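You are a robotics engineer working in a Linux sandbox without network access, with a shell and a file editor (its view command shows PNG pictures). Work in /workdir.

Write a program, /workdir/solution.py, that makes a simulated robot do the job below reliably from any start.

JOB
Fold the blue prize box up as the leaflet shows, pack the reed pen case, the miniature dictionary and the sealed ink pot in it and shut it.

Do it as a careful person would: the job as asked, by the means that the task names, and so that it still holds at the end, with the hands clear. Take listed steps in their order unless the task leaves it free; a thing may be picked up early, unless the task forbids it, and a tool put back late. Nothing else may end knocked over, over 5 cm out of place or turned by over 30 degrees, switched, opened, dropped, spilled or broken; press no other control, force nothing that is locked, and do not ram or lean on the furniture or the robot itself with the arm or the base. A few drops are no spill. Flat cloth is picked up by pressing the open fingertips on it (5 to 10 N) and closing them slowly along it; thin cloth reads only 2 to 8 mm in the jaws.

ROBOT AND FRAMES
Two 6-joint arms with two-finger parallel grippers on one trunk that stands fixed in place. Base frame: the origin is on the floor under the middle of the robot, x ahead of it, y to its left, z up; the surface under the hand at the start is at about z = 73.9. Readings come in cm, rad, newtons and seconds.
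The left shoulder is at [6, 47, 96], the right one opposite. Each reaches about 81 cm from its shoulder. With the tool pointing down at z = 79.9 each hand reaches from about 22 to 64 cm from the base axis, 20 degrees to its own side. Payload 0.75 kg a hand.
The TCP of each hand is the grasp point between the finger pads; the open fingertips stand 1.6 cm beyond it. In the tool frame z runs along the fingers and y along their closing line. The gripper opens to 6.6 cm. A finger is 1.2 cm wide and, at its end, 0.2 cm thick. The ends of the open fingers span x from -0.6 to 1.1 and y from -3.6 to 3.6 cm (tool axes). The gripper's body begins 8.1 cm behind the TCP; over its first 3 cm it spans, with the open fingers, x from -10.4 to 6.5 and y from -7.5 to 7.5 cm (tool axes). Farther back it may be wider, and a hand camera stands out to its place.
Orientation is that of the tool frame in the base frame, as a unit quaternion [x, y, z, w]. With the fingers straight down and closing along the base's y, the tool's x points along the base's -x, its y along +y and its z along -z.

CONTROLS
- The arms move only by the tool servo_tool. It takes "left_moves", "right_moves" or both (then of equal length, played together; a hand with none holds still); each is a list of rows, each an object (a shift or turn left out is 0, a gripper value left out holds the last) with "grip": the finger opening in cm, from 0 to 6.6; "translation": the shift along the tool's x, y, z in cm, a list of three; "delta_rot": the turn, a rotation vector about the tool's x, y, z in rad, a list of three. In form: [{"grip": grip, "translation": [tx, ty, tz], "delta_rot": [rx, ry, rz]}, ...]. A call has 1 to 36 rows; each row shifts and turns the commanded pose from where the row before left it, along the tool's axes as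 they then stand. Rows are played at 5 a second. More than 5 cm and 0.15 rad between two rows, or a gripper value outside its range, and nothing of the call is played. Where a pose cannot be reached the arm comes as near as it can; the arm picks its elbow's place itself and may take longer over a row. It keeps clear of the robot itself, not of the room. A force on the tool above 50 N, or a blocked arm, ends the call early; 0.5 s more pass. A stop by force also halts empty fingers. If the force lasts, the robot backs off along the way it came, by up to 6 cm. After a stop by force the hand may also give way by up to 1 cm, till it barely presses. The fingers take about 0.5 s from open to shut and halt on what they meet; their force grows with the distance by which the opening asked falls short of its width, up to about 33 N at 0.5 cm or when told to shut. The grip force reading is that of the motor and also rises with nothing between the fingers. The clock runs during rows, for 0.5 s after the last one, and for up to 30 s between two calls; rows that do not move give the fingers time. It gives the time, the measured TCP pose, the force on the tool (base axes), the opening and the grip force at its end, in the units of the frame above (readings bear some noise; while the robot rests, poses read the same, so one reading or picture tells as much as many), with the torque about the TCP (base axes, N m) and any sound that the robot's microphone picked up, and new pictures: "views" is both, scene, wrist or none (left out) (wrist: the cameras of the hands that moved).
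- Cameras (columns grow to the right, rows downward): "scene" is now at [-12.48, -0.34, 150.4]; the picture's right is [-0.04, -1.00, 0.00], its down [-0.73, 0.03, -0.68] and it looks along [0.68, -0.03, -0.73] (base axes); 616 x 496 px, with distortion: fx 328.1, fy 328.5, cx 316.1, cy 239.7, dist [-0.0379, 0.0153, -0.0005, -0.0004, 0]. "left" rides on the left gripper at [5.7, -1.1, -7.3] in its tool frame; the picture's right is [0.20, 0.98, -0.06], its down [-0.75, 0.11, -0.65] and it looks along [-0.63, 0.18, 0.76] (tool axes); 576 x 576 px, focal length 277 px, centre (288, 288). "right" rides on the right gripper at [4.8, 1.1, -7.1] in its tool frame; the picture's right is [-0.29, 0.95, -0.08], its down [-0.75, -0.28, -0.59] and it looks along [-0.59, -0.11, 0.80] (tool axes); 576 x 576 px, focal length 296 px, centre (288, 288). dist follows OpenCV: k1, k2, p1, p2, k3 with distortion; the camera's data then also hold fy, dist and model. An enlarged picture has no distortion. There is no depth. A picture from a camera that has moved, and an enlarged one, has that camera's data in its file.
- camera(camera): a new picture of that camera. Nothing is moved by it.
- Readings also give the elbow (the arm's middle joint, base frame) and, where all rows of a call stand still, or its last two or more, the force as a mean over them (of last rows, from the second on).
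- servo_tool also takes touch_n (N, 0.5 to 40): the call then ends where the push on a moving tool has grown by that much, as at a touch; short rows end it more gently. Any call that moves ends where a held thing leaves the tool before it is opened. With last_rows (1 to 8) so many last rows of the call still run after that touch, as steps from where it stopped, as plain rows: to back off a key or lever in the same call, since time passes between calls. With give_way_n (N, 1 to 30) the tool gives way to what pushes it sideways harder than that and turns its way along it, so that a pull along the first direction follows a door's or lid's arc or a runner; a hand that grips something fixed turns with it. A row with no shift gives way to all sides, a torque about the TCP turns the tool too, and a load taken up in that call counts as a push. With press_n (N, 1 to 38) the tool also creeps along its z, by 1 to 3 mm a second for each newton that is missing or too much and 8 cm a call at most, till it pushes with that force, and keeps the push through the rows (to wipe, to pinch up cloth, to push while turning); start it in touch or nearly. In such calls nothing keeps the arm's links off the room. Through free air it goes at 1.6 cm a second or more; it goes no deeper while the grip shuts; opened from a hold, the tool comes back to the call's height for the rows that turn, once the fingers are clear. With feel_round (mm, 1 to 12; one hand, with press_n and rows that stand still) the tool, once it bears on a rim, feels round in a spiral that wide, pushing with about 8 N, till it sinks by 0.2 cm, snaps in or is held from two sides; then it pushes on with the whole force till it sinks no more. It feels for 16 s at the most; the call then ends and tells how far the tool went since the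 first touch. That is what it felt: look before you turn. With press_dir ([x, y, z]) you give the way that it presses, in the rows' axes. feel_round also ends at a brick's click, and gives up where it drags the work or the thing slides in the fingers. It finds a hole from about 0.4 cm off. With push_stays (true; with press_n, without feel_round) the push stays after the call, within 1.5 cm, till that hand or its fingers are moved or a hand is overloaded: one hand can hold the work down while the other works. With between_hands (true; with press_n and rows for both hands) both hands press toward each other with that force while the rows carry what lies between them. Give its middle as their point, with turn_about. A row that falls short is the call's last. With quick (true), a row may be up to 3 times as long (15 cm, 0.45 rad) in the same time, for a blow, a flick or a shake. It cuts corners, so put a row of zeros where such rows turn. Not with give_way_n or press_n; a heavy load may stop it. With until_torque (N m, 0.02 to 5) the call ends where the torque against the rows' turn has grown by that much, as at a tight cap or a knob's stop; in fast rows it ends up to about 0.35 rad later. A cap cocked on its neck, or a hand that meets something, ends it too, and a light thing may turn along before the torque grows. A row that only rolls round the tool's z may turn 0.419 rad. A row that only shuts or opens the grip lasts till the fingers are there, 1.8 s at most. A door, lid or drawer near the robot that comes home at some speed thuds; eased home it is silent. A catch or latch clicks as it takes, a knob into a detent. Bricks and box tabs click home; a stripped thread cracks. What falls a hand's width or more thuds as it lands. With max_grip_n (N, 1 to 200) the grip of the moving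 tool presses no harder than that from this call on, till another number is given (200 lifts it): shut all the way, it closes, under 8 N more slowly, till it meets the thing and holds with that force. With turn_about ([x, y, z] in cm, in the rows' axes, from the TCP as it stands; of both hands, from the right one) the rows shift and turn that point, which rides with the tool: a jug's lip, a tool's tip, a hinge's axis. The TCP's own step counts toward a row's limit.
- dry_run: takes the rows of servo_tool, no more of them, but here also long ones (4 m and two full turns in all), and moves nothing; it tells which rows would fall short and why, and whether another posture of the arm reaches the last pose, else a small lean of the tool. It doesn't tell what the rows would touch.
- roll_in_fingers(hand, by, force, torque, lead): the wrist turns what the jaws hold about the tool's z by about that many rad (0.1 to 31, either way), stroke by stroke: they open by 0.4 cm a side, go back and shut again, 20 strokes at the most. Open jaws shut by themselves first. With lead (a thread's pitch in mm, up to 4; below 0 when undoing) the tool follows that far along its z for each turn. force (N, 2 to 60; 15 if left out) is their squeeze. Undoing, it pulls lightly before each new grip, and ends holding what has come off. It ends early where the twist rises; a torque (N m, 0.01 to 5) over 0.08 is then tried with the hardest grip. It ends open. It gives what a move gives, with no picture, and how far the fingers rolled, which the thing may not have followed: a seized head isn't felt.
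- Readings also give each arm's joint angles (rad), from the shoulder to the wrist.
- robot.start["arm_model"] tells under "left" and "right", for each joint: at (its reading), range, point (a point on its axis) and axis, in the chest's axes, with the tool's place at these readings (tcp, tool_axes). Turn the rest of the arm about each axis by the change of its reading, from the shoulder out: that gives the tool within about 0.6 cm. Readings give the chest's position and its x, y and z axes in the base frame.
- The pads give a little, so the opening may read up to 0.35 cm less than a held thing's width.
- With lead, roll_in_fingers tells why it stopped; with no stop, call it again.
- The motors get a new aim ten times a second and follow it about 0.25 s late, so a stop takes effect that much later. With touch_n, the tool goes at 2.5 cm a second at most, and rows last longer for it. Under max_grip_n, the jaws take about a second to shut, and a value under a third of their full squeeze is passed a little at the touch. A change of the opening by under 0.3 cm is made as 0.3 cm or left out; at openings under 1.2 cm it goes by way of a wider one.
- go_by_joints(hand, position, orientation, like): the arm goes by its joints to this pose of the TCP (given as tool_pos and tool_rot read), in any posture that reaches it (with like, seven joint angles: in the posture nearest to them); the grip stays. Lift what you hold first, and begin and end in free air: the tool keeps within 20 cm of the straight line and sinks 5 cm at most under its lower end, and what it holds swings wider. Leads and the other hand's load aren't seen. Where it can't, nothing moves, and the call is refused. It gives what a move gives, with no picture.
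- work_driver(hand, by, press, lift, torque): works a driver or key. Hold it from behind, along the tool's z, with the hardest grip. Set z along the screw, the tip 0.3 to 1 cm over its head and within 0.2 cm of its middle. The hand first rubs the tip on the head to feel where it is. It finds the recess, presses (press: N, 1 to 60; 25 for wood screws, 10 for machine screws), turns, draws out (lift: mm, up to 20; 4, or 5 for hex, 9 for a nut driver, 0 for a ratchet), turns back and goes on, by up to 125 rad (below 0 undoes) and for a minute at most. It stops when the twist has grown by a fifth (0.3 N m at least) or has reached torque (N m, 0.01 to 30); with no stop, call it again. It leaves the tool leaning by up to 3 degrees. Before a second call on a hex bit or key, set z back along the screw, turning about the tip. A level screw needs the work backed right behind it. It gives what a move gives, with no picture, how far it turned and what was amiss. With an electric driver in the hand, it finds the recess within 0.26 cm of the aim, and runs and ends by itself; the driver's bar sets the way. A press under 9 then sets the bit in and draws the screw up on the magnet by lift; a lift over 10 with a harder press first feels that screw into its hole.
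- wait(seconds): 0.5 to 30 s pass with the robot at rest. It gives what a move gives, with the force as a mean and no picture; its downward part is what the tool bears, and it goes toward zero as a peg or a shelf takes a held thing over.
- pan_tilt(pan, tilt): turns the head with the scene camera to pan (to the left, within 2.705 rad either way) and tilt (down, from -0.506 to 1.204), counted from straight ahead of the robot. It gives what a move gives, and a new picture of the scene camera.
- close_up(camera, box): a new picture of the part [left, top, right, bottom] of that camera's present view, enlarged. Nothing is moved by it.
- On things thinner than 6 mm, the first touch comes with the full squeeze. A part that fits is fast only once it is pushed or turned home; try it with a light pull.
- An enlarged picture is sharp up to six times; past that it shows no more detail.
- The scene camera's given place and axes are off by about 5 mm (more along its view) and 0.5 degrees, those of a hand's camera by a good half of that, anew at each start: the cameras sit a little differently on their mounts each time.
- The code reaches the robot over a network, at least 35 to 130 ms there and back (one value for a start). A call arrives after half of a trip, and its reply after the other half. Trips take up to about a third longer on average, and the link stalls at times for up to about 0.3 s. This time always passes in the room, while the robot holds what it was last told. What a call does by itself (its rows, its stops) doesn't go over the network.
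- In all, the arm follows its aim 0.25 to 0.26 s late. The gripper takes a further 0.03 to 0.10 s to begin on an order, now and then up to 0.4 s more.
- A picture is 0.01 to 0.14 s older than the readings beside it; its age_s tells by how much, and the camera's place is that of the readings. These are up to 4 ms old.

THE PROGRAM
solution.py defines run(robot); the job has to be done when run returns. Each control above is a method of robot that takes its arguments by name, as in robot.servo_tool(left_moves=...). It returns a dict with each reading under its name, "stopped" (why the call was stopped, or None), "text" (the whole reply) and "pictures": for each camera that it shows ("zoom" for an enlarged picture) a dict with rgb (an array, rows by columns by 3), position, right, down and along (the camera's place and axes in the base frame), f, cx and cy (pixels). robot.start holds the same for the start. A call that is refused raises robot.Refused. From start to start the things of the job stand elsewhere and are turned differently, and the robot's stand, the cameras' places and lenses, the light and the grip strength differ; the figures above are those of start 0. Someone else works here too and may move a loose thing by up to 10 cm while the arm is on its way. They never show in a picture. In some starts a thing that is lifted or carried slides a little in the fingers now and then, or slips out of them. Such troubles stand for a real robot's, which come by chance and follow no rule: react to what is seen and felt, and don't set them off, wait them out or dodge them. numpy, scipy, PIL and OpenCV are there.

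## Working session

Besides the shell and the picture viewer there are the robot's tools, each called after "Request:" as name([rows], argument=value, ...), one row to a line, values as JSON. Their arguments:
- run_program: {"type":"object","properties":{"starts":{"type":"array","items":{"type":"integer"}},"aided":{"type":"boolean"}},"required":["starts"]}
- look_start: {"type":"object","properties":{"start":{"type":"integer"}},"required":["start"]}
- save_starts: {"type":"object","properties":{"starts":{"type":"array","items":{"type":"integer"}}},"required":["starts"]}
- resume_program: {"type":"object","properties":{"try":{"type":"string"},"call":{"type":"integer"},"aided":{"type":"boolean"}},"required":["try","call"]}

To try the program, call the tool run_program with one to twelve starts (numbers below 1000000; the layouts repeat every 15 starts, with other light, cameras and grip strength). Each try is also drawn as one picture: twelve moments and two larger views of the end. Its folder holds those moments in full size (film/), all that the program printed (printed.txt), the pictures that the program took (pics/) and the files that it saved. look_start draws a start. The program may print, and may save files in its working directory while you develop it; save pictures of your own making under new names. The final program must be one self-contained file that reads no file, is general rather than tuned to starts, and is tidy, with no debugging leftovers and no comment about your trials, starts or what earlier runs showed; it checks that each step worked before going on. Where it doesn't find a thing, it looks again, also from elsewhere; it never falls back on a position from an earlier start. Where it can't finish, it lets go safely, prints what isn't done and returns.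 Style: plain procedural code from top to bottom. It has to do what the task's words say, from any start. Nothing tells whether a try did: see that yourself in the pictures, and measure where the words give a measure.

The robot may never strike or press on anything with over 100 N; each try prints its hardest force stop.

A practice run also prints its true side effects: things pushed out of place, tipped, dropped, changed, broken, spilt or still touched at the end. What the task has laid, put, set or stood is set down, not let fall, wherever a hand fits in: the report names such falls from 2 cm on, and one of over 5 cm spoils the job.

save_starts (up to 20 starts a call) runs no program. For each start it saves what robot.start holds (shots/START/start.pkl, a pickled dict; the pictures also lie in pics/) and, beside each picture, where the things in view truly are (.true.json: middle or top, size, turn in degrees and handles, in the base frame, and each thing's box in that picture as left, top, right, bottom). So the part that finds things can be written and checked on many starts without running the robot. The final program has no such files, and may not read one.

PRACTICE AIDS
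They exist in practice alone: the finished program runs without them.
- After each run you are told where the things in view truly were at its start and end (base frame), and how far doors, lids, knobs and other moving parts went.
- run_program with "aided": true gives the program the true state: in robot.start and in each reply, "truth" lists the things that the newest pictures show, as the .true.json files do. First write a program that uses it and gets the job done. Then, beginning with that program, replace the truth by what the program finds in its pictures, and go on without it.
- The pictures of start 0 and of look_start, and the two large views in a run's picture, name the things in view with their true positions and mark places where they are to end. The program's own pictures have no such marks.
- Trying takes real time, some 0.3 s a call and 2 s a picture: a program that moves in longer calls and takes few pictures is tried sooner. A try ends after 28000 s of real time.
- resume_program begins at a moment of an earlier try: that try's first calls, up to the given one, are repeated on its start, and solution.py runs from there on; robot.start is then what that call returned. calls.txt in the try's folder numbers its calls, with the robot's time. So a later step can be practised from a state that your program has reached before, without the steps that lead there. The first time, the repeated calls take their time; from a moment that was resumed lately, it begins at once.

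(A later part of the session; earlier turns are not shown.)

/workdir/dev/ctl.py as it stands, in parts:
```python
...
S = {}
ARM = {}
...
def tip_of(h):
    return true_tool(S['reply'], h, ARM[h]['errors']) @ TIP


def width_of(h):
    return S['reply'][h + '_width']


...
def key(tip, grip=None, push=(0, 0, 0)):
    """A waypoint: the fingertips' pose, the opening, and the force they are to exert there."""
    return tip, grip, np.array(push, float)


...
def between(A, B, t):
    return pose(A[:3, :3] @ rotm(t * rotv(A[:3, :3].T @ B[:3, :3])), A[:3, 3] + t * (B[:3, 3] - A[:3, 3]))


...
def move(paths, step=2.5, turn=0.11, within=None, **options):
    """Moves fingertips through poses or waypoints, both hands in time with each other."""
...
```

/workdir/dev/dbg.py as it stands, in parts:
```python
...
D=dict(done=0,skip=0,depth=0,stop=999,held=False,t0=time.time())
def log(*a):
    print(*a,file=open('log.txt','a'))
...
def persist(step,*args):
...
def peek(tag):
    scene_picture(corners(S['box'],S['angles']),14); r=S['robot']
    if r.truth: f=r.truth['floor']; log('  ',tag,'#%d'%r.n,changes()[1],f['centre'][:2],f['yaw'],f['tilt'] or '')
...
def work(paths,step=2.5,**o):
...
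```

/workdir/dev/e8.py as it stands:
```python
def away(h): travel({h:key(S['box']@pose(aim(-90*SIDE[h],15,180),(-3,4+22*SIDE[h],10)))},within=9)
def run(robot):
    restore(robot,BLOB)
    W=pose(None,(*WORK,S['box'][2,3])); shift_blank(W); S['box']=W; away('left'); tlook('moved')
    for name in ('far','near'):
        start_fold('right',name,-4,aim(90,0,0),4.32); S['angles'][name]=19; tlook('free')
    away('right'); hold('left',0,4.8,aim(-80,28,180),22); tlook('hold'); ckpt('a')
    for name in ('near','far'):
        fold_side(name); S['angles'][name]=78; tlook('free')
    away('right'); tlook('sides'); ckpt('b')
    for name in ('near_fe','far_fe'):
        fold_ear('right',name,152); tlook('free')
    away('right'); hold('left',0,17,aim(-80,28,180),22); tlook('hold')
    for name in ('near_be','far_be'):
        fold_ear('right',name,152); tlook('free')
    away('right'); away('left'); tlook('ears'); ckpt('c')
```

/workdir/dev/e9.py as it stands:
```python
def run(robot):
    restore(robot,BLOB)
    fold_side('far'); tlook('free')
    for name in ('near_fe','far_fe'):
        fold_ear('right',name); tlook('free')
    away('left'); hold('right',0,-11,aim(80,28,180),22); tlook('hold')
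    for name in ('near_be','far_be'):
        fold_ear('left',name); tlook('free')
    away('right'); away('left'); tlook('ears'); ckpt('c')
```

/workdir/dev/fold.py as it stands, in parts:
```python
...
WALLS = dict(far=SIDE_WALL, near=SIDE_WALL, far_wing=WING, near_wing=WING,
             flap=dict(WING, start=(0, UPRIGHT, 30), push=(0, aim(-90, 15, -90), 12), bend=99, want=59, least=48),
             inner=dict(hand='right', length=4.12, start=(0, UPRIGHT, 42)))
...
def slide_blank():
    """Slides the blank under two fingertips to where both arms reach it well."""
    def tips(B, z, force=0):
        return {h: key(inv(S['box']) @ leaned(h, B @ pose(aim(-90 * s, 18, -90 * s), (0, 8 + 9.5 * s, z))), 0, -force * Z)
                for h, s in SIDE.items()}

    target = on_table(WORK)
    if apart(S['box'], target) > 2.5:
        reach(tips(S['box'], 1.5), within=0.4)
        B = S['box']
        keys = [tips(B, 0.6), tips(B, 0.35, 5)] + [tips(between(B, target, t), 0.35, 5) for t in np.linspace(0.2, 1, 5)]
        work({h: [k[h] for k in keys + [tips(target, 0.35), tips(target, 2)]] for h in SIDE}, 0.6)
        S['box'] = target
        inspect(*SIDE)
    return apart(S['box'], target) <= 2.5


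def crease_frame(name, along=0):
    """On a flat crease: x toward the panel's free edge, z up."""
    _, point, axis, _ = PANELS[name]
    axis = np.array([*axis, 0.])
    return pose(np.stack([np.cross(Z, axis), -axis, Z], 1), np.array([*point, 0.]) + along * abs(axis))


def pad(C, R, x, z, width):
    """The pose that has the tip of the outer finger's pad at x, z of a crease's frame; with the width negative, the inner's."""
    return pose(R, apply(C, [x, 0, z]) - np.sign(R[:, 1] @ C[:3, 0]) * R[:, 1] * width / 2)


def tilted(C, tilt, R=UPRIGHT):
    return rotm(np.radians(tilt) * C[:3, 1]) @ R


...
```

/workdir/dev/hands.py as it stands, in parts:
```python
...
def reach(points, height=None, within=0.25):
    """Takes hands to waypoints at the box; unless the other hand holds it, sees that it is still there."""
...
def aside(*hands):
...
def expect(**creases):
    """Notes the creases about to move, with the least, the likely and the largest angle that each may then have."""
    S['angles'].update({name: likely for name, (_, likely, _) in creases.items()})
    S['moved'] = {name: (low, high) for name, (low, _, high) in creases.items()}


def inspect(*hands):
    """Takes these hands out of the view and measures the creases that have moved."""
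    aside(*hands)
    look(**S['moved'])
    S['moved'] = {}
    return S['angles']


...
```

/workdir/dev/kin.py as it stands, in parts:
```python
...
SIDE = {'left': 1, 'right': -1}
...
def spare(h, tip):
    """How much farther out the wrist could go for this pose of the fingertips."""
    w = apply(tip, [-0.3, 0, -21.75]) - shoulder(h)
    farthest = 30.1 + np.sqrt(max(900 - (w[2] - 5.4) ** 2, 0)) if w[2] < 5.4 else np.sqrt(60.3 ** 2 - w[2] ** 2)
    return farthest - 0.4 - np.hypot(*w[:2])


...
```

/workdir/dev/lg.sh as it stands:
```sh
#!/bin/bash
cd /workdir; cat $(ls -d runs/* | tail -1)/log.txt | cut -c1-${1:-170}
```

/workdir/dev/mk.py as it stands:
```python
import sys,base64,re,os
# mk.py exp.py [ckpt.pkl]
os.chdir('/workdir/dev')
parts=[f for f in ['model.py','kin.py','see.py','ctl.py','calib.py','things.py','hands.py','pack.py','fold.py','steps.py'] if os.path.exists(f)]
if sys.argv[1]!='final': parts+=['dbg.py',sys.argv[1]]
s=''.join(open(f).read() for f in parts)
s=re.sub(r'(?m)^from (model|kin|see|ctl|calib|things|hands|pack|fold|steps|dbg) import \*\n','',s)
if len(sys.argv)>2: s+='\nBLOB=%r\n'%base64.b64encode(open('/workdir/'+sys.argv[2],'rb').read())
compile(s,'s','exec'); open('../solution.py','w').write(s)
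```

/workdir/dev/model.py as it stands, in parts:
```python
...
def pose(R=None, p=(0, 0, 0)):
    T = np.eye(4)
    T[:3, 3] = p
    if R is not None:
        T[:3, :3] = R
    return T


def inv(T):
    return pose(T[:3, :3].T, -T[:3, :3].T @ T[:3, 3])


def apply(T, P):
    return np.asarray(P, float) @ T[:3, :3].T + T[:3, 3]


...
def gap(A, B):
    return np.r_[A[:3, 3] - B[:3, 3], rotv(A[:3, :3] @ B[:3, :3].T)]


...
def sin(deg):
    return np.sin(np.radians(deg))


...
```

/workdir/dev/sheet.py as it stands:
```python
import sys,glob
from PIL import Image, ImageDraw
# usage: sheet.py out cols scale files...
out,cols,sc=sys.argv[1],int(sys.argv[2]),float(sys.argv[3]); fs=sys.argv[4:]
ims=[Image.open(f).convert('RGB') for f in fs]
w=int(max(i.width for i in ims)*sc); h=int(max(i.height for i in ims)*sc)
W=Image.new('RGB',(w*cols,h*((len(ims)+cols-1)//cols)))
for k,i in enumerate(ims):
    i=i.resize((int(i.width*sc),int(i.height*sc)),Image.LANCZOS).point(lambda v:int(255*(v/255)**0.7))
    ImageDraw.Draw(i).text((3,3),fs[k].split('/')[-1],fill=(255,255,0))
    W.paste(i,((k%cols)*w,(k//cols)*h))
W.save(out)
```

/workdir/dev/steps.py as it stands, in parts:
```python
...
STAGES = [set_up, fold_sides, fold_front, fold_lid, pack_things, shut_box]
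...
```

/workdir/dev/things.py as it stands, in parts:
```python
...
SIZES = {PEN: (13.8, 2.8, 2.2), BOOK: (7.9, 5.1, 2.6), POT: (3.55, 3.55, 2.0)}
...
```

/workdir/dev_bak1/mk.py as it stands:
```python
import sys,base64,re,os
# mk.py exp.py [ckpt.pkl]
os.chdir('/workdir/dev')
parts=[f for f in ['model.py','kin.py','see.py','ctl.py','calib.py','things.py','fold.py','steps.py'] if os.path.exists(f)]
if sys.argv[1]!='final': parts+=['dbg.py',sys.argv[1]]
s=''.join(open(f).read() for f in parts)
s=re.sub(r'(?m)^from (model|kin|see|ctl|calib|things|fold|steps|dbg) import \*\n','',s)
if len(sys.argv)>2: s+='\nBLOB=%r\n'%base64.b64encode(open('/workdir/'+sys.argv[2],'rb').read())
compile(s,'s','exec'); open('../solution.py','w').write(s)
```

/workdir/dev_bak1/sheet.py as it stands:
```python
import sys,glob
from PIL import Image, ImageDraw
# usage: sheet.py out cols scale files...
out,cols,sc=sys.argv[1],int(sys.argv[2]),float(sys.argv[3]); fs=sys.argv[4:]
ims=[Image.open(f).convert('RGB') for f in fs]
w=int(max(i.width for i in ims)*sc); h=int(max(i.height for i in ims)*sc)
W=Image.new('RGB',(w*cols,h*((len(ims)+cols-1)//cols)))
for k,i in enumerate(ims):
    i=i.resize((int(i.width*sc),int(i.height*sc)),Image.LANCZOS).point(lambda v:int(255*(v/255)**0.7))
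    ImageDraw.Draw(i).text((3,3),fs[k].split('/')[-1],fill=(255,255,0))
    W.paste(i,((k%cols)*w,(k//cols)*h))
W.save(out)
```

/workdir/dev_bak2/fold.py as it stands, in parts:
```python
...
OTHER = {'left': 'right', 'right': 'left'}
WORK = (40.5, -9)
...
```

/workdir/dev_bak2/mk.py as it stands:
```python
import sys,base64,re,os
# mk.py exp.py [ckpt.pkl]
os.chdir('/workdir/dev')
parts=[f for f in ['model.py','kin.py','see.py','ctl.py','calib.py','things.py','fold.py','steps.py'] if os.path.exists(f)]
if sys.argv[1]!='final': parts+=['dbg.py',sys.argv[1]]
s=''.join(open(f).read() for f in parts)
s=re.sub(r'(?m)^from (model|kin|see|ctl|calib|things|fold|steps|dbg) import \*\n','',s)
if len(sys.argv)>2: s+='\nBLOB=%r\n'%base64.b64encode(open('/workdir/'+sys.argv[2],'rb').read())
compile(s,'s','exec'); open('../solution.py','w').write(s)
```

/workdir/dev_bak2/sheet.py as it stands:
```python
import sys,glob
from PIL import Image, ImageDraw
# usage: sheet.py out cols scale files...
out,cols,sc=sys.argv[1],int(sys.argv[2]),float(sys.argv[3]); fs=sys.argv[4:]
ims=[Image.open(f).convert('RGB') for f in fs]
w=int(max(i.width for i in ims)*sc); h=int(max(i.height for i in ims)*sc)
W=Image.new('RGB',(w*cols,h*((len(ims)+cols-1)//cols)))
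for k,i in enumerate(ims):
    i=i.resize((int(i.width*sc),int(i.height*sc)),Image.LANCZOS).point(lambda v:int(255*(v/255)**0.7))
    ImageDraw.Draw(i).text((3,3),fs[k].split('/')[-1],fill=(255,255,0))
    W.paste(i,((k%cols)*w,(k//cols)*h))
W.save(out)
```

```bash
cd /workdir && dev/lg.sh; python3 dev/sheet.py view/a.png 5 0.45 $(ls $(ls -d runs/* | tail -1)/w_*.png | head -10)
```

```text
== 9 start_fold far #101 t153 real 82
   look #103 d0.0 s0.86 (42.2 -9.5 7.4)   
    right goal [10.16 -4.    1.27] at [10.43 -3.91  1.24] push [0. 0. 0.] F [-10.1, -6.9, 1.6] w 6.55 0.1
   row 1/1 #110  [42.7, -9.8] 8.0 
   look #111 d0.0 s0.88 (42.2 -9.5 7.4)   
    right goal [ 9.96 -4.    0.25] at [10.14 -3.94  0.22] push [ 0.  0. -1.] F [8.5, 4.8, -2.9] w 5.58 0.6
   row 3/9 #114  [42.6, -9.8] 7.0 
    right goal [ 9.96 -4.    0.17] at [10.06 -4.    0.13] push [ 0.  0. -6.] F [7.9, 4.9, 11.4] w 5.58 0.6
   row 6/9 #117  [42.6, -9.8] 7.0 
    right goal [ 9.97 -4.    0.23] at [ 9.9  -4.12  0.06] push [  0.   0. -24.] F [11.0, 6.2, 27.4] w 5.54 0.1
   row 9/9 #120  [42.4, -9.8] 7.0 
    right goal [ 9.97 -4.    0.24] at [ 9.87 -4.14  0.07] push [  0.   0. -24.] F [3.9, 2.0, 25.9] w 5.46 11.4
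   row 3/19 #123  [42.4, -9.8] 7.0 
    right goal [ 9.97 -4.    0.37] at [ 9.53 -4.43  0.18] push [  0.   0. -24.] F [6.0, 4.9, 15.5] w 5.34 10.3
   row 6/19 #126 far=2 [42.1, -10.0] 6.0 
    right goal [ 9.95 -4.    0.71] at [ 9.19 -4.63  0.51] push [  0.   0. -24.] F [10.1, 6.4, 14.6] w 5.23 11.1
   row 9/19 #129 far=10 [41.8, -10.2] 6.0 
    right goal [ 9.88 -4.    1.05] at [ 8.36 -4.71  0.54] push [  0.   0. -24.] F [-0.7, 0.3, 18.8] w 2.96 0.7
   row 12/19 #132 far=0 [41.9, -10.3] 6.0 
    right goal [ 9.77 -4.    1.37] at [ 8.19 -4.73  0.73] push [  0.   0. -24.] F [8.2, 6.5, 13.9] w 2.81 0.0
   row 15/19 #135  [41.9, -10.3] 6.0 
    right goal [ 9.63 -4.    1.68] at [ 8.02 -4.83  0.89] push [  0.   0. -24.] F [6.3, 7.3, 14.7] w 2.81 0.1
   row 18/19 #138  [41.9, -10.4] 6.0 
    right goal [ 9.57 -4.    1.78] at [ 7.97 -4.91  0.95] push [  0.   0. -24.] F [7.0, 6.7, 15.0] w 2.81 0.0
   row 19/19 #141  [41.8, -10.5] 6.0 
    right goal [10.04 -4.    5.03] at [ 9.99 -4.22  5.09] push [0. 0. 0.] F [-6.8, -4.5, -0.1] w 6.59 0.1
   row 1/1 #145  [40.9, -10.4] 5.0 
   look #147 d1.9 s0.86 (40.5 -10.1 4.9)   
   FAILED start_fold far
   failed #148  [40.9, -10.4] 5.0 
```

View /workdir/view/a.png

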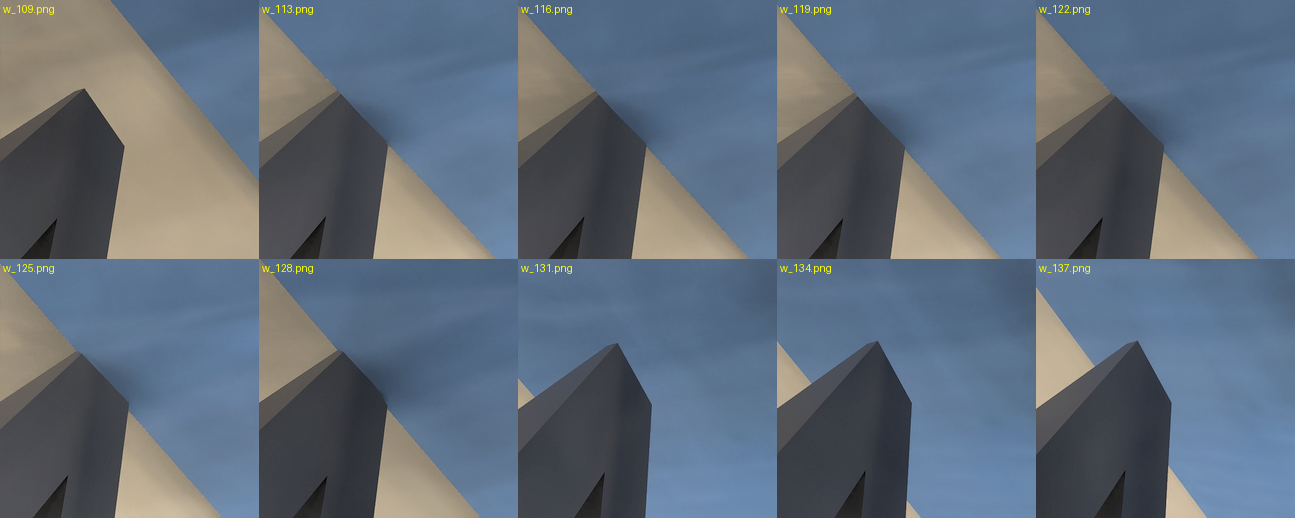

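```bash
cd /workdir && for r in 019 020 021; do echo "## $r"; cat runs/${r}_*/printed.txt | cut -c1-150 | head -14; done; grep -n -A22 "^def lift_edge\|^def start_fold" runs/021_*/solution.py | cut -c1-170 | head -40
```

```text
## 019
start #32 t43  [40.3, -6.4, 74.6] 4.0 0
moved #37 t56  [42.2, -8.3, 74.6] 2.0 0
   CHECK 39 {'left low': -0.7}
hold #40 t62  [42.1, -8.3, 74.6] 2.0 0
CKPT a 40 t 61.9
    right goal [10.3  -3.    0.51] at [10.33 -2.98  0.69] F [1.9, 0.5, 10.8] w 6.52
    right goal [10.3  -3.    0.51] at [10.65 -3.05  0.53] F [-4.3, -4.0, 5.9] w 4.75
    right goal [10.28 -3.    0.96] at [10.59 -3.11  0.89] F [13.3, 5.8, -4.8] w 4.54
lift #45 t74 far=5 [42.0, -8.3, 74.6] 1.0 0
    right goal [10.27 -2.89  1.7 ] at [10.08 -2.91  1.68] F [8.1, 3.2, -3.3] w 3.24
lift #47 t76  [42.0, -8.3, 74.6] 1.0 0
    right goal [ 9.86 -2.89  2.67] at [ 9.89 -2.79  2.59] F [13.3, 7.4, -2.5] w 2.02
lift #49 t78  [42.0, -8.3, 74.6] 1.0 0
free #52 t82  [42.0, -8.3, 74.6] 1.0 0
## 020
   CHECK 41 {'left low': -0.7}
   CHECK 42 {'right reach': -0.5}
   CHECK 43 {'right reach': -0.5}
   CHECK 44 {'right reach': -0.5}
   CHECK 45 {'right reach': -0.5}
   CHECK 46 {'right reach': -0.5}
   CHECK 47 {'right reach': -0.6}
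   CHECK 48 {'right reach': -0.6}
   CHECK 49 {'right reach': -0.6}
   CHECK 50 {'right reach': -0.6}
   CHECK 51 {'right reach': -0.6}
   CHECK 52 {'right reach': -0.7}
  far a=-0.0 tip x 4.08 z 0.40 over corner 0.40 w 6.52 g 0.0 [6.3, 3.7, 14.4] [42.1, -8.2, 74.6]
   CHECK 54 {'right reach': -0.7}
## 021
   CHECK 41 {'left low': -0.7}
  far a=0.0 tip x 5.00 z 0.20 over corner 0.20 w 6.52 g 0.0 [2.7, -0.7, 12.3] [42.1, -8.2, 74.6]
  far a=0.0 tip x 4.13 z 0.21 over corner 0.21 w 4.18 g 4.2 [2.2, -0.6, 3.0] [42.0, -8.2, 74.6]
  far a=0.7 tip x 3.65 z 0.68 over corner 0.62 w 3.35 g 0.0 [9.2, 5.4, -2.9] [41.8, -8.2, 74.6]
  far a=0.2 tip x 2.41 z 0.47 over corner 0.45 w 1.84 g 0.1 [11.6, 5.7, -4.1] [41.8, -8.2, 74.6]
  far a=0.2 tip x 2.25 z 0.53 over corner 0.51 w 1.51 g 0.0 [10.5, 5.4, -3.9] [41.8, -8.2, 74.6]
free #61 t86  [41.9, -8.2, 74.6] 1.0 0
  far a=0.0 tip x 4.88 z 0.19 over corner 0.19 w 6.55 g 0.0 [0.8, -1.0, 6.3] [41.9, -8.2, 74.6]
  far a=0.7 tip x 4.05 z 0.25 over corner 0.20 w 3.71 g 6.5 [10.9, 4.1, 4.4] [41.7, -8.3, 74.6]
  far a=0.2 tip x 2.41 z 0.60 over corner 0.59 w 1.69 g 0.1 [5.2, 1.8, -3.8] [41.5, -8.3, 74.6]
free #74 t102  [41.5, -8.3, 74.6] -1.0 0
770:def lift_edge(h, C, R, length, squeeze=2.5):
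771-    low = 0.48 * abs(R[2, 0]) + 0.26 * abs(R[2, 1]) - HALF
772-    travel({h: key(pad(C, R, length + 0.6, low + 1, 6.6), 6.6)}, within=0.2)
773-    move({h: [pad(C, R, length + 0.6, low + 0.3, 6.6), key(pad(C, R, length + 0.6, low, 6.6), push=-2 * Z)]}, step=0.3); rep(h)
774-    down = ARM[h]['goal']
775-    move({h: [key(down, 2, -2 * Z)] * 4}, max_grip_n=squeeze); rep(h)
776-    at = lambda a: pose(None, C[:3, :3] @ [length * (cos(a) - 1), 0, length * sin(a)]) @ down
777-    for part in ((1, 2, 4, 6), (9, 12, 16), (20, 25, 30)):
778-        move({h: [at(a) for a in part]}); rep(h); tlook('lift')
779-
780-
781-def push_over(h, C, R, radius, start, end, width=6.6):
782-    way = [key(pad(C, R, radius * cos(a) + HALF * sin(a), radius * sin(a) - HALF * cos(a), width), width) for a in np.linspace(start, end, 12)]
783-    move({h: way}, step=0.6, max_grip_n=200); rep(h)
784-    wait(7); tlook('held')
785-    move({h: way[::-2]})
786-def draw(pic,T,ang={},fit=None,sc=1):
787-    im=cv2.resize(pic['rgb'],None,fx=sc,fy=sc,interpolation=cv2.INTER_CUBIC); F=frames(ang)
788-    if fit is None or 'k' not in fit:
789-      for n,q in PANELS.items():
790-        Q=apply(T@F[n],np.c_[q[3],np.zeros(len(q[3]))])
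791-        if (Q[:,2]>1).all(): cv2.polylines(im,[((project(pic,Q)+.5)*sc*16-8).astype('i4')],True,(255,255,0),1,cv2.LINE_AA,4)
792-    else:
```

```bash
cd /workdir/dev && rm -f e3.py e4.py e5.py e6.py e7.py e8.py e9.py e1[0-6].py e_cal.py && cat > e3.py <<'E'
def state(h,C):
    T=inv(S['box'])@tip_of(h); Rb=S['box'][:3,:3]; r=S['reply']
    p=apply(inv(C),T[:3,3]); F=C[:3,:3].T@Rb.T@r[h+'_wrist_force']
    return dict(tilt=np.degrees(np.arcsin(-T[:3,2]@C[:3,0])),lean=np.degrees(np.arcsin(T[:3,2]@C[:3,1])),x=p[0],z=p[2],Fx=F[0],Fz=F[2],M=-(Rb@C[:3,1])@r[h+'_ft_torque'],w=width_of(h),g=r[h+'_grasp_force'])
def show(tag,h,C):
    s=state(h,C); log('%5s tilt %.1f lean %.1f x %.2f z %.2f F %.0f %.0f M %.2f w %.2f g %.0f'%(tag,*s.values())); return s
def bench(name,P,Q):
    h,(along,plumb,roll),x=WALLS[name]['hand'],WALLS[name]['start'],WALLS[name]['length']-6.1
    C=crease_frame(name,along)
    at=lambda tilt,x,z,width: pad(C,tilted(C,tilt,plumb),x,z,-width)
    aside(OTHER[h]); log('--',name,P,Q,'spare %.1f'%spare(h,S['box']@at(6,x,0,6)))
    reach({h:key(at(6,x,1.6,6.6),6.6)},within=0.15)
    expect(**{name:(0,19,38)})
    work({h:[at(6,x,0.9,6.6),key(at(6,x,0.55,6.6),push=-2*Z)]+[key(at(6,x+0.3,0.45,5.6),5.6,-2*Z)]*3},0.3); show('touch',h,C)
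    work({h:[key(at(6,x+0.3,0.45,5.6),push=-P*k*Z) for k in (.33,.66,1)]}); s=show('press',h,C)
    for t in np.arange(5,-1.1,-1):
        work({h:[key(at(t,x+0.3,max(5.6*sin(t)-.15,.15),5.6),push=-P*Z)]}); s=show('%.0f'%t,h,C)
        if s['M']<-.1 and s['tilt']<4: break
    work({h:[key(at(t,x+0.35,.15,5.5),3,-P*Z)]*4},max_grip_n=Q); show('sq',h,C)
    work({h:[key(at(a,x+0.4,.2,5.4),3,-P*Z) for a in np.linspace(t-1,-roll,8)]}); show('roll',h,C)
    move({h:[key(tip_of(h),width_of(h)),key(tip_of(h),6.6)]},max_grip_n=200)
    work({h:[at(-roll/2,x,4,6.6)]}); inspect(h)
def tests():
    for n,P,Q in (('near',16,6),('far',16,6),('flap',16,6),('inner',16,6)): bench(n,P,Q)
def set_up():
    persist(find_blank); persist(calibrate); persist(find_things,*SIZES)
    for name in SIZES: persist(make_room,name)
    D['trace']=lambda n:True; persist(slide_blank); D['trace']=None
    persist(calibrate)
STAGES[:]=[set_up,tests]
E
python3 - <<'E'
s=open('fold.py').read()
s=s.replace("""        work({h: [k[h] for k in keys + [tips(target, 0.35), tips(target, 2)]] for h in SIDE}, 0.6)
""","""        work({h: [k[h] for k in keys] for h in SIDE}, 0.6)
        move({h: [key(pose(None, gap(arm['goal'], tip_of(h))[:3] * [1, 1, 0]) @ arm['goal'], push=-5 * Z)] for h, arm in ARM.items()}, 0.3)
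        work({h: [tips(target, 0.35)[h], tips(target, 2)[h]] for h in SIDE}, 0.6)
""")
open('fold.py','w').write(s)
E
cd ..; python3 dev/mk.py e3.py
```

```text
(no output)
```

Request:
run_program(starts=[19,17], aided=true)

```text
start 19: the program ran to its end; ended at 273 s after 175 calls; force stops 0; side effects: none; picture: runs/055_start19/film.png
truly, at the start (base frame, cm): blue prize box middle [43.6, -11.6, 74.1], turned 26.0 degrees; reed pen case middle [57.6, 34.8, 75.0], turned 16.0 degrees; blue prize box inside top [43.5, -11.5, 74.2], turned 26.0 degrees; miniature dictionary middle [52.2, -32.3, 75.3], turned -94.0 degrees; sealed ink pot middle [42.1, -37.6, 75.4], turned -116.0 degrees; blue prize box inner wall middle [49.6, -24.0, 74.1], turned to 0.0 degrees (shut 90.0, open 0.0); blue prize box wall top middle [48.5, -21.8, 74.1], turned to -0.0 degrees (shut 90.0, open 0.0); blue prize box left front ear middle [37.8, -24.5, 74.1], turned to -0.0 degrees (shut 90.0, open 0.0); blue prize box front wall middle [47.4, -19.6, 74.1], turned to -0.0 degrees (shut 90.0, open 0.0); blue prize box left side middle [33.9, -16.4, 74.1], turned to 0.0 degrees (shut 90.0, open 0.0); blue prize box left lid wing middle [27.2, -0.2, 74.1], turned to 0.0 degrees (shut 90.0, open 0.0); blue prize box right front ear middle [57.3, -15.1, 74.1], turned to -0.0 degrees (shut 90.0, open 0.0); blue prize box lid middle [36.2, 3.8, 74.1], turned to -0.0 degrees (shut 90.0, open 0.0); blue prize box lid flap middle [32.7, 10.8, 74.1], turned to 0.0 degrees (shut 90.0, open 0.0); blue prize box left back ear middle [30.1, -8.5, 74.1], turned to 0.0 degrees (shut 90.0, open 0.0); blue prize box back wall middle [39.8, -3.7, 74.1], turned to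 -0.0 degrees (shut 90.0, open 0.0)
truly, at the end (base frame, cm): blue prize box middle [46.3, -7.0, 74.1], turned 4.0 degrees; blue prize box inside top [46.3, -6.9, 74.2], turned 4.0 degrees; miniature dictionary middle [53.1, -36.2, 75.3], turned -91.0 degrees; sealed ink pot middle [42.1, -37.6, 75.4], turned -116.0 degrees; blue prize box lid flap middle [44.4, 17.9, 74.1], turned to 1.5 degrees (shut 90.0, open 0.0); blue prize box inner wall middle [47.3, -20.7, 74.7], turned to -1.1 degrees (shut 90.0, open 0.0); blue prize box wall top middle [47.2, -18.3, 74.1], turned to 13.2 degrees (shut 90.0, open 0.0); blue prize box lid middle [45.0, 10.0, 74.1], turned to -0.0 degrees (shut 90.0, open 0.0); blue prize box left lid wing middle [35.2, 9.6, 74.1], turned to 0.1 degrees (shut 90.0, open 0.0); blue prize box front wall middle [47.0, -15.8, 74.1], turned to -0.0 degrees (shut 90.0, open 0.0); blue prize box left front ear middle [36.2, -16.9, 74.1], turned to 0.0 degrees (shut 90.0, open 0.0); blue prize box right lid wing middle [54.8, 11.0, 74.1], turned to 0.1 degrees (shut 90.0, open 0.0); blue prize box right front ear middle [57.8, -15.2, 74.1], turned to 0.7 degrees (shut 90.0, open 0.0); blue prize box back wall middle [45.6, 1.8, 74.1], turned to 0.0 degrees (shut 90.0, open 0.0); blue prize box left back ear middle [34.9, 0.9, 74.1], turned to 0.0 degrees (shut 90.0, open 0.0); blue prize box left side middle [35.5, -7.8, 74.1], turned to 0.1 degrees (shut 90.0, open 0.0)
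truly, parts that move: blue prize box inner wall turns from 90 (shut) to 0 (open) degrees: 0 at the start, -1.1 to 14.8 on the way, -1.1 at the end; blue prize box wall top turns from 90 (shut) to 0 (open) degrees: -0 at the start, -0 to 36.4 on the way, 13.2 at the end; blue prize box left front ear turns from 90 (shut) to 0 (open) degrees: -0 at the start, -0 to -0 on the way, 0 at the end; blue prize box front wall turns from 90 (shut) to 0 (open) degrees: -0 at the start, -0.1 to -0 on the way, -0 at the end; blue prize box left side turns from 90 (shut) to 0 (open) degrees: 0 at the start, 0 to 0.1 on the way, 0.1 at the end; blue prize box left lid wing turns from 90 (shut) to 0 (open) degrees: 0 at the start, 0 to 0.1 on the way, 0.1 at the end; blue prize box right front ear turns from 90 (shut) to 0 (open) degrees: -0 at the start, -0 to 0.7 on the way, 0.7 at the end; blue prize box lid turns from 90 (shut) to 0 (open) degrees: -0 at the start, -0 to 0.1 on the way, -0 at the end
failed slide_blank  64
The box is folded, packed and shut.

start 17: the program ran to its end; ended at 293 s after 177 calls; force stops 0; side effects: none; picture: runs/055_start17/film.png
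truly, at the start (base frame, cm): blue prize box middle [44.9, -3.7, 73.3], turned -10.0 degrees; reed pen case middle [47.9, 38.5, 74.3], turned 14.0 degrees; blue prize box inside top [44.9, -3.5, 73.5], turned -10.0 degrees; miniature dictionary middle [58.4, -27.9, 74.6], turned -91.0 degrees; sealed ink pot middle [38.2, -31.2, 74.9], turned -74.0 degrees; blue prize box inner wall middle [42.5, -17.2, 73.3], turned to 0.0 degrees (shut 90.0, open 0.0); blue prize box wall top middle [42.9, -14.8, 73.3], turned to -0.0 degrees (shut 90.0, open 0.0); blue prize box left back ear middle [35.7, 6.8, 73.3], turned to 0.0 degrees (shut 90.0, open 0.0); blue prize box left lid wing middle [38.2, 15.1, 73.3], turned to 0.0 degrees (shut 90.0, open 0.0); blue prize box front wall middle [43.3, -12.4, 73.3], turned to -0.0 degrees (shut 90.0, open 0.0); blue prize box left front ear middle [32.6, -10.7, 73.3], turned to -0.0 degrees (shut 90.0, open 0.0); blue prize box left side middle [34.2, -1.8, 73.3], turned to 0.0 degrees (shut 90.0, open 0.0); blue prize box back wall middle [46.4, 5.0, 73.3], turned to -0.0 degrees (shut 90.0, open 0.0); blue prize box lid middle [47.8, 13.2, 73.3], turned to -0.0 degrees (shut 90.0, open 0.0); blue prize box right front ear middle [53.9, -14.5, 73.3], turned to -0.0 degrees (shut 90.0, open 0.0); blue prize box lid flap middle [49.2, 20.9, 73.3], turned to 0.0 degrees (shut 90.0, open 0.0)
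truly, at the end (base frame, cm): blue prize box middle [42.0, -8.2, 73.4], turned -2.0 degrees; reed pen case middle [47.9, 38.5, 74.3], turned 14.0 degrees; blue prize box inside top [42.0, -8.0, 73.5], turned -2.0 degrees; miniature dictionary middle [51.7, -36.5, 74.6], turned -90.0 degrees; sealed ink pot middle [42.2, -37.5, 74.9], turned -91.0 degrees; blue prize box lid flap middle [42.8, 16.7, 74.0], turned to 20.6 degrees (shut 90.0, open 0.0); blue prize box inner wall middle [41.6, -21.8, 74.1], turned to 13.6 degrees (shut 90.0, open 0.0); blue prize box wall top middle [41.6, -19.5, 73.4], turned to 4.6 degrees (shut 90.0, open 0.0); blue prize box lid middle [42.5, 8.9, 73.3], turned to 0.0 degrees (shut 90.0, open 0.0); blue prize box left lid wing middle [32.8, 9.5, 73.4], turned to 0.1 degrees (shut 90.0, open 0.0); blue prize box front wall middle [41.7, -17.0, 73.4], turned to -0.0 degrees (shut 90.0, open 0.0); blue prize box left front ear middle [31.0, -16.9, 74.0], turned to 0.0 degrees (shut 90.0, open 0.0); blue prize box right lid wing middle [52.3, 8.9, 73.4], turned to 0.1 degrees (shut 90.0, open 0.0); blue prize box right front ear middle [52.5, -17.6, 73.5], turned to 0.0 degrees (shut 90.0, open 0.0); blue prize box back wall middle [42.3, 0.6, 73.4], turned to -0.0 degrees (shut 90.0, open 0.0); blue prize box left back ear middle [31.6, 0.9, 74.0], turned to 0.0 degrees (shut 90.0, open 0.0)
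truly, parts that move: blue prize box inner wall turns from 90 (shut) to 0 (open) degrees: 0 at the start, 0 to 37.3 on the way, 13.6 at the end; blue prize box wall top turns from 90 (shut) to 0 (open) degrees: -0 at the start, -0 to 18.8 on the way, 4.6 at the end; blue prize box left back ear turns from 90 (shut) to 0 (open) degrees: 0 at the start, 0 to 0 on the way, 0 at the end; blue prize box left lid wing turns from 90 (shut) to 0 (open) degrees: 0 at the start, 0 to 0.1 on the way, 0.1 at the end; blue prize box front wall turns from 90 (shut) to 0 (open) degrees: -0 at the start, -0.1 to -0 on the way, -0 at the end; blue prize box left front ear turns from 90 (shut) to 0 (open) degrees: -0 at the start, -0 to -0 on the way, 0 at the end; blue prize box left side turns from 90 (shut) to 0 (open) degrees: 0 at the start, 0 to 43.6 on the way, 16.4 at the end; blue prize box back wall turns from 90 (shut) to 0 (open) degrees: -0 at the start, -0.1 to -0 on the way, -0 at the end
The box is folded, packed and shut.
```

```bash
cd /workdir && for s in 19 17; do sed -n '/== 7/,/== 8/p' runs/055_start$s/log.txt | grep -E "push \[.*5\.\]|look" | cut -c1-130; sed -n '/^--/,$p' runs/055_start$s/log.txt | grep -v -E "look #[0-9]+ d0.[01] " | cut -c1-110; done
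```

```text
   look #57 d0.0 s0.83 (43.2 -11.4 25.7)   
   look #59 d0.0 s0.83 (43.2 -11.4 25.7)   
   #60 left goal [ 6.23 19.12  0.35] at [ 5.37 19.26  0.23] push [ 0.  0. -5.] F [-7.6, 4.3, 7.8] w 0.0 21.6
   #60 right goal [-2.    2.    0.35] at [-1.89  1.59  0.16] push [ 0.  0. -5.] F [7.0, 3.5, -1.6] w 0.0 21.3
   #61 left goal [ 7.09 18.99  0.35] at [ 6.27 19.08  0.24] push [ 0.  0. -5.] F [-7.7, 4.1, 7.9] w 0.0 22.0
   #61 right goal [-2.12  2.41  0.35] at [-2.12  1.99  0.16] push [ 0.  0. -5.] F [5.1, 2.9, -1.8] w 0.0 21.4
   look #64 d2.5 s0.85 (42.4 -9.5 7.7)   
   look #66 d0.0 s0.88 (42.4 -9.5 7.7)   
   look #68 d0.0 s0.86 (42.4 -9.5 7.7)   
   #69 left goal [ 0.54 18.04  0.35] at [-0.13 17.94  0.22] push [ 0.  0. -5.] F [-6.5, 3.8, 7.0] w 0.0 21.2
   #69 right goal [-2.01 -0.78  0.35] at [-1.74 -1.1   0.16] push [ 0.  0. -5.] F [6.6, 3.9, -1.3] w 0.0 21.5
   #70 left goal [ 1.21 18.14  0.35] at [ 0.5  17.95  0.23] push [ 0.  0. -5.] F [-7.1, 3.7, 7.2] w 0.0 21.3
   #70 right goal [-2.29 -0.47  0.35] at [-2.13 -0.89  0.15] push [ 0.  0. -5.] F [5.8, 4.7, -2.3] w 0.0 21.1
   look #73 d1.6 s0.84 (41.9 -9.1 3.4)   
-- near 16 6 spare 17.9
touch tilt 5.8 lean 0.7 x 1.40 z 0.04 F 5 2 M -0.12 w 5.58 g 0
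press tilt 5.5 lean 1.0 x 1.45 z -0.23 F -0 11 M -0.41 w 5.58 g 1
    5 tilt 4.7 lean 1.1 x 1.43 z -0.19 F 3 19 M -0.58 w 5.58 g 0
    4 tilt 3.9 lean 0.7 x 1.42 z -0.17 F 6 16 M -0.53 w 5.54 g 0
   sq tilt 3.7 lean 0.9 x 1.40 z -0.15 F 7 25 M -0.73 w 5.50 g 7
 roll tilt -30.0 lean -0.5 x 0.04 z 0.96 F 1 11 M -0.33 w 3.31 g 0
   look #118 d2.0 s0.85 (43.8 -8.5 3.8)   
-- far 16 6 spare -2.5
   CHECK 119 {'right far': -2.5}
   CHECK 121 {'right reach': -2.4}
touch tilt 5.7 lean 0.0 x -0.49 z 0.37 F -6 10 M 0.33 w 5.62 g 0
press tilt 6.0 lean -0.5 x -0.71 z 0.34 F 12 19 M 0.43 w 5.66 g 1
    5 tilt 5.3 lean -0.7 x -0.54 z 0.30 F 2 27 M 0.41 w 5.46 g 0
    4 tilt 4.4 lean -0.6 x -0.31 z 0.25 F 5 26 M 0.37 w 5.46 g 0
    3 tilt 3.6 lean -0.6 x -0.07 z 0.20 F -5 24 M 0.26 w 5.50 g 0
    2 tilt 2.3 lean -0.6 x 0.25 z 0.14 F -11 21 M 0.24 w 5.54 g 0
    1 tilt 1.6 lean -0.6 x 0.53 z 0.13 F -9 20 M 0.30 w 5.54 g 0
    0 tilt 0.0 lean -0.4 x 0.98 z 0.04 F 5 20 M 0.17 w 5.54 g 0
   -1 tilt -0.3 lean -0.3 x 1.10 z 0.05 F 2 21 M -0.91 w 5.69 g 2
   sq tilt -0.4 lean -0.3 x 0.86 z 0.08 F -13 19 M -0.27 w 3.16 g 2
 roll tilt -30.7 lean -0.9 x 0.34 z 0.96 F 7 6 M -0.12 w 2.96 g 0
   look #141 d1.9 s0.85 (44.8 -6.9 2.8)   
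-- flap 16 6 spare 12.0
touch tilt 5.7 lean 0.2 x 0.59 z 0.12 F 6 6 M -0.02 w 5.62 g 1
press tilt 5.6 lean 0.3 x 0.64 z 0.08 F -5 16 M 0.33 w 5.54 g 0
    5 tilt 4.6 lean 0.6 x 0.61 z 0.06 F 4 16 M 0.32 w 5.58 g 0
    4 tilt 3.6 lean 0.5 x 0.61 z 0.00 F 3 16 M 0.35 w 5.58 g 0
    3 tilt 3.1 lean 0.5 x 0.61 z -0.02 F 5 17 M -0.11 w 5.58 g 0
   sq tilt 2.8 lean 0.2 x 0.59 z -0.02 F 4 18 M -0.67 w 5.54 g 7
 roll tilt -28.4 lean -0.7 x -0.68 z 0.92 F 4 14 M -0.28 w 3.24 g 0
   look #159 d1.7 s0.85 (45.4 -8.5 2.9)   
-- inner 16 6 spare 12.2
touch tilt 5.3 lean -0.3 x 1.56 z 0.10 F 5 7 M 0.23 w 5.62 g 2
press tilt 5.2 lean -0.2 x 1.58 z 0.06 F 1 18 M 0.47 w 5.58 g 0
    5 tilt 4.4 lean -0.0 x 1.62 z 0.00 F 3 16 M 0.35 w 5.54 g 0
    4 tilt 3.6 lean 0.1 x 1.62 z -0.04 F 3 16 M 0.42 w 5.54 g 0
    3 tilt 2.8 lean -0.1 x 1.59 z -0.08 F 5 20 M -0.56 w 5.54 g 0
   sq tilt 2.6 lean -0.2 x 1.51 z -0.06 F 5 17 M -0.57 w 5.34 g 8
 roll tilt -41.0 lean 0.9 x 0.28 z 1.75 F 11 23 M -0.35 w 4.91 g 6
   look #175 d1.8 s0.84 (45.9 -6.8 4.2) top=13  EST top 0/13 inner 15/-1
   look #70 d0.0 s0.86 (44.8 -3.6 -9.7)   
   look #74 d0.0 s0.88 (44.8 -3.6 -9.7)   
   #75 left goal [-6.23 11.16  0.35] at [-6.03 11.55  0.18] push [ 0.  0. -5.] F [7.2, -2.1, -0.5] w 0.0 24.8
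   #75 right goal [-3.02 -7.57  0.35] at [-2.93 -7.5   0.19] push [ 0.  0. -5.] F [5.3, 4.6, -1.6] w 0.0 25.9
   #76 left goal [-6.43 10.77  0.35] at [-6.09 11.32  0.17] push [ 0.  0. -5.] F [1.6, 3.7, 4.9] w 0.0 25.5
   #76 right goal [-3.11 -7.64  0.35] at [-2.95 -7.7   0.19] push [ 0.  0. -5.] F [5.8, 3.5, -0.1] w 0.0 26.1
   look #79 d0.4 s0.91 (40.7 -8.8 -0.9)   
-- near 16 6 spare 17.6
touch tilt 6.0 lean 0.3 x 1.42 z 0.11 F 4 4 M 0.01 w 5.61 g 0
press tilt 5.8 lean 0.4 x 1.45 z 0.10 F -4 22 M 0.76 w 5.58 g 0
    5 tilt 4.8 lean 0.2 x 1.42 z 0.03 F 2 18 M 0.35 w 5.58 g 0
    4 tilt 4.1 lean 0.1 x 1.41 z -0.00 F 3 17 M 0.37 w 5.58 g 0
    3 tilt 3.1 lean 0.1 x 1.45 z -0.07 F 4 16 M -0.45 w 5.58 g 0
   sq tilt 3.0 lean 0.3 x 1.44 z -0.07 F 3 16 M -0.52 w 5.51 g 8
 roll tilt -30.6 lean -0.5 x 0.68 z 1.53 F 10 23 M -0.40 w 5.13 g 10
   look #125 d1.1 s0.92 (41.7 -8.3 -1.1) near=16  
-- far 16 6 spare -0.1
   CHECK 126 {'right far': -1.4}
   CHECK 133 {'right reach': -0.2}
touch tilt 5.6 lean -0.0 x 1.60 z 0.24 F 3 9 M 0.13 w 5.68 g 1
press tilt 5.3 lean 0.1 x 1.65 z 0.20 F -2 20 M 0.65 w 5.61 g 0
    5 tilt 4.6 lean 0.2 x 1.62 z 0.19 F 11 8 M 0.12 w 5.64 g 0
    4 tilt 3.9 lean 0.2 x 1.62 z 0.13 F 12 9 M 0.13 w 5.64 g 1
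    3 tilt 2.8 lean 0.2 x 1.61 z 0.07 F 11 7 M 0.10 w 5.64 g 1
    2 tilt 2.1 lean 0.0 x 1.51 z 0.10 F 12 8 M -0.43 w 5.61 g 0
   sq tilt 2.0 lean 0.1 x 1.45 z 0.11 F 11 8 M -0.43 w 5.51 g 7
 roll tilt -30.9 lean -0.9 x 0.21 z 1.10 F 2 2 M -0.11 w 3.03 g 0
   look #144 d1.0 s0.89 (40.8 -8.2 -2.0) far=4  
-- flap 16 6 spare 12.6
touch tilt 5.6 lean 0.2 x 0.61 z 0.17 F 6 7 M 0.05 w 5.58 g 1
press tilt 5.5 lean 0.2 x 0.65 z 0.15 F -4 16 M 0.48 w 5.51 g 0
    5 tilt 4.7 lean 0.3 x 0.63 z 0.12 F 2 18 M 0.31 w 5.51 g 0
    4 tilt 3.7 lean 0.1 x 0.63 z 0.07 F 3 18 M 0.27 w 5.51 g 0
    3 tilt 2.7 lean -0.1 x 0.64 z 0.01 F 4 18 M -0.23 w 5.54 g 0
   sq tilt 2.5 lean 0.2 x 0.63 z 0.02 F 4 18 M -0.60 w 5.47 g 8
 roll tilt -28.9 lean -0.7 x -0.17 z 1.44 F 8 22 M -0.29 w 4.90 g 11
   look #160 d1.2 s0.89 (41.2 -9.3 -2.4) flap=21  
-- inner 16 6 spare 17.3
touch tilt 6.0 lean -0.2 x 1.33 z 0.19 F 6 5 M -0.03 w 5.61 g 1
press tilt 5.8 lean -0.1 x 1.37 z 0.16 F -1 17 M 0.40 w 5.58 g 0
    5 tilt 4.7 lean -0.1 x 1.37 z 0.10 F 3 16 M 0.29 w 5.58 g 0
    4 tilt 3.8 lean -0.2 x 1.37 z 0.05 F 4 15 M 0.28 w 5.58 g 0
    3 tilt 2.9 lean -0.3 x 1.36 z 0.01 F 4 16 M -0.52 w 5.58 g 0
   sq tilt 2.6 lean -0.3 x 1.35 z 0.02 F 2 20 M -0.52 w 5.54 g 8
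 roll tilt -40.4 lean 0.5 x -0.01 z 1.89 F 10 25 M -0.32 w 5.00 g 5
   look #177 d1.4 s0.88 (41.9 -8.1 -1.6) inner=14 top=5  EST inner 19/14
```

```bash
cd /workdir
python3 - <<'E'
s=open('dev/e3.py').read()
a=s.index("    work({h:[key(at(a,x+0.4"); b=s.index("def tests")
s=s[:a]+'''    for part in np.split(np.linspace(t-1,-roll,9),3):
        work({h:[key(at(a,x+0.4,.2,5.4),3,-P*Z) for a in part]}); show('roll',h,C); peek('')
        if width_of(h)<3.6: break
    w=width_of(h)+.4; here=tip_of(h)
    move({h:[key(here,w),key(pose(None,.5*Z)@here,w),key(pose(None,3*Z)@here,w)]},max_grip_n=200)
    inspect(h)
'''+s[b:]
s=s.replace("(('near',16,6),('far',16,6),('flap',16,6),('inner',16,6))","(('flap',28,16),('far_wing',28,22),('far',28,16),('near',20,16))")
s=s.replace("s=show('%.0f'%t,h,C)","s=state(h,C)").replace("; show('touch',h,C)","")
s=s.replace("def tests():\n","def tests():\n    global WORK\n    WORK=(38.5,-9); D['trace']=lambda n:True; slide_blank(); D['trace']=None\n")
open('dev/e3.py','w').write(s)
s=open('dev/fold.py').read()
s=s.replace("tips(B, 0.35, 5)] + [tips(between(B, target, t), 0.35, 5)","tips(B, 0.25, 9)] + [tips(between(B, target, t), 0.25, 9)").replace("push=-5 * Z)] for h, arm","push=arm['push'])] for h, arm")
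open('dev/fold.py','w').write(s)
E
python3 dev/mk.py e3.py runs/055_start19/ck_08_*.pkl; ls runs/055_start19/ck_08*
```

```text
runs/055_start19/ck_08_102.pkl
```

Request:
resume_program(try="055_start19", call=102, aided=true)

```text
start 19: the program ran to its end; ended at 289 s after 88 calls; force stops 0; side effects: none; picture: runs/056_start19/film.png
truly, at the start (base frame, cm): blue prize box middle [43.6, -11.6, 74.1], turned 26.0 degrees; reed pen case middle [57.6, 34.8, 75.0], turned 16.0 degrees; blue prize box inside top [43.5, -11.5, 74.2], turned 26.0 degrees; miniature dictionary middle [52.2, -32.3, 75.3], turned -94.0 degrees; sealed ink pot middle [42.1, -37.6, 75.4], turned -116.0 degrees; blue prize box inner wall middle [49.6, -24.0, 74.1], turned to 0.0 degrees (shut 90.0, open 0.0); blue prize box wall top middle [48.5, -21.8, 74.1], turned to -0.0 degrees (shut 90.0, open 0.0); blue prize box left front ear middle [37.8, -24.5, 74.1], turned to -0.0 degrees (shut 90.0, open 0.0); blue prize box front wall middle [47.4, -19.6, 74.1], turned to -0.0 degrees (shut 90.0, open 0.0); blue prize box left side middle [33.9, -16.4, 74.1], turned to 0.0 degrees (shut 90.0, open 0.0); blue prize box left lid wing middle [27.2, -0.2, 74.1], turned to 0.0 degrees (shut 90.0, open 0.0); blue prize box right front ear middle [57.3, -15.1, 74.1], turned to -0.0 degrees (shut 90.0, open 0.0); blue prize box lid middle [36.2, 3.8, 74.1], turned to -0.0 degrees (shut 90.0, open 0.0); blue prize box lid flap middle [32.7, 10.8, 74.1], turned to 0.0 degrees (shut 90.0, open 0.0); blue prize box left back ear middle [30.1, -8.5, 74.1], turned to 0.0 degrees (shut 90.0, open 0.0); blue prize box back wall middle [39.8, -3.7, 74.1], turned to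 -0.0 degrees (shut 90.0, open 0.0)
truly, at the end (base frame, cm): blue prize box middle [39.1, -10.7, 74.1], turned 1.0 degrees; reed pen case middle [57.6, 34.8, 75.0], turned 16.0 degrees; blue prize box inside top [39.1, -10.5, 74.2], turned 1.0 degrees; miniature dictionary middle [53.1, -36.2, 75.3], turned -91.0 degrees; sealed ink pot middle [42.1, -37.6, 75.4], turned -116.0 degrees; blue prize box lid flap middle [38.9, 14.2, 74.6], turned to 18.4 degrees (shut 90.0, open 0.0); blue prize box inner wall middle [39.2, -24.5, 74.1], turned to -0.0 degrees (shut 90.0, open 0.0); blue prize box wall top middle [39.2, -22.0, 74.1], turned to -0.0 degrees (shut 90.0, open 0.0); blue prize box lid middle [38.9, 6.4, 74.1], turned to 0.0 degrees (shut 90.0, open 0.0); blue prize box front wall middle [39.2, -19.5, 74.1], turned to 0.0 degrees (shut 90.0, open 0.0); blue prize box left front ear middle [28.4, -19.9, 74.2], turned to 0.0 degrees (shut 90.0, open 0.0); blue prize box left lid wing middle [29.1, 6.6, 74.1], turned to 0.4 degrees (shut 90.0, open 0.0); blue prize box right lid wing middle [48.7, 6.8, 74.1], turned to 0.1 degrees (shut 90.0, open 0.0); blue prize box right front ear middle [50.0, -19.6, 74.1], turned to 0.0 degrees (shut 90.0, open 0.0); blue prize box back wall middle [39.0, -1.9, 74.1], turned to -0.0 degrees (shut 90.0, open 0.0); blue prize box left side middle [28.3, -10.8, 74.2], turned to 4.3 degrees (shut 90.0, open 0.0)
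truly, parts that move: blue prize box inner wall turns from 90 (shut) to 0 (open) degrees: 0 at the start, 0 to 0 on the way, -0 at the end; blue prize box wall top turns from 90 (shut) to 0 (open) degrees: -0 at the start, -0 to -0 on the way, -0 at the end; blue prize box left front ear turns from 90 (shut) to 0 (open) degrees: -0 at the start, -0 to -0 on the way, 0 at the end; blue prize box front wall turns from 90 (shut) to 0 (open) degrees: -0 at the start, -0 to -0 on the way, 0 at the end; blue prize box left side turns from 90 (shut) to 0 (open) degrees: 0 at the start, -0.1 to 12.3 on the way, 4.3 at the end; blue prize box left lid wing turns from 90 (shut) to 0 (open) degrees: 0 at the start, 0 to 0.4 on the way, 0.4 at the end; blue prize box right front ear turns from 90 (shut) to 0 (open) degrees: -0 at the start, -0 to -0 on the way, 0 at the end; blue prize box lid turns from 90 (shut) to 0 (open) degrees: -0 at the start, -0 to -0 on the way, 0 at the end
The box is folded, packed and shut.
```

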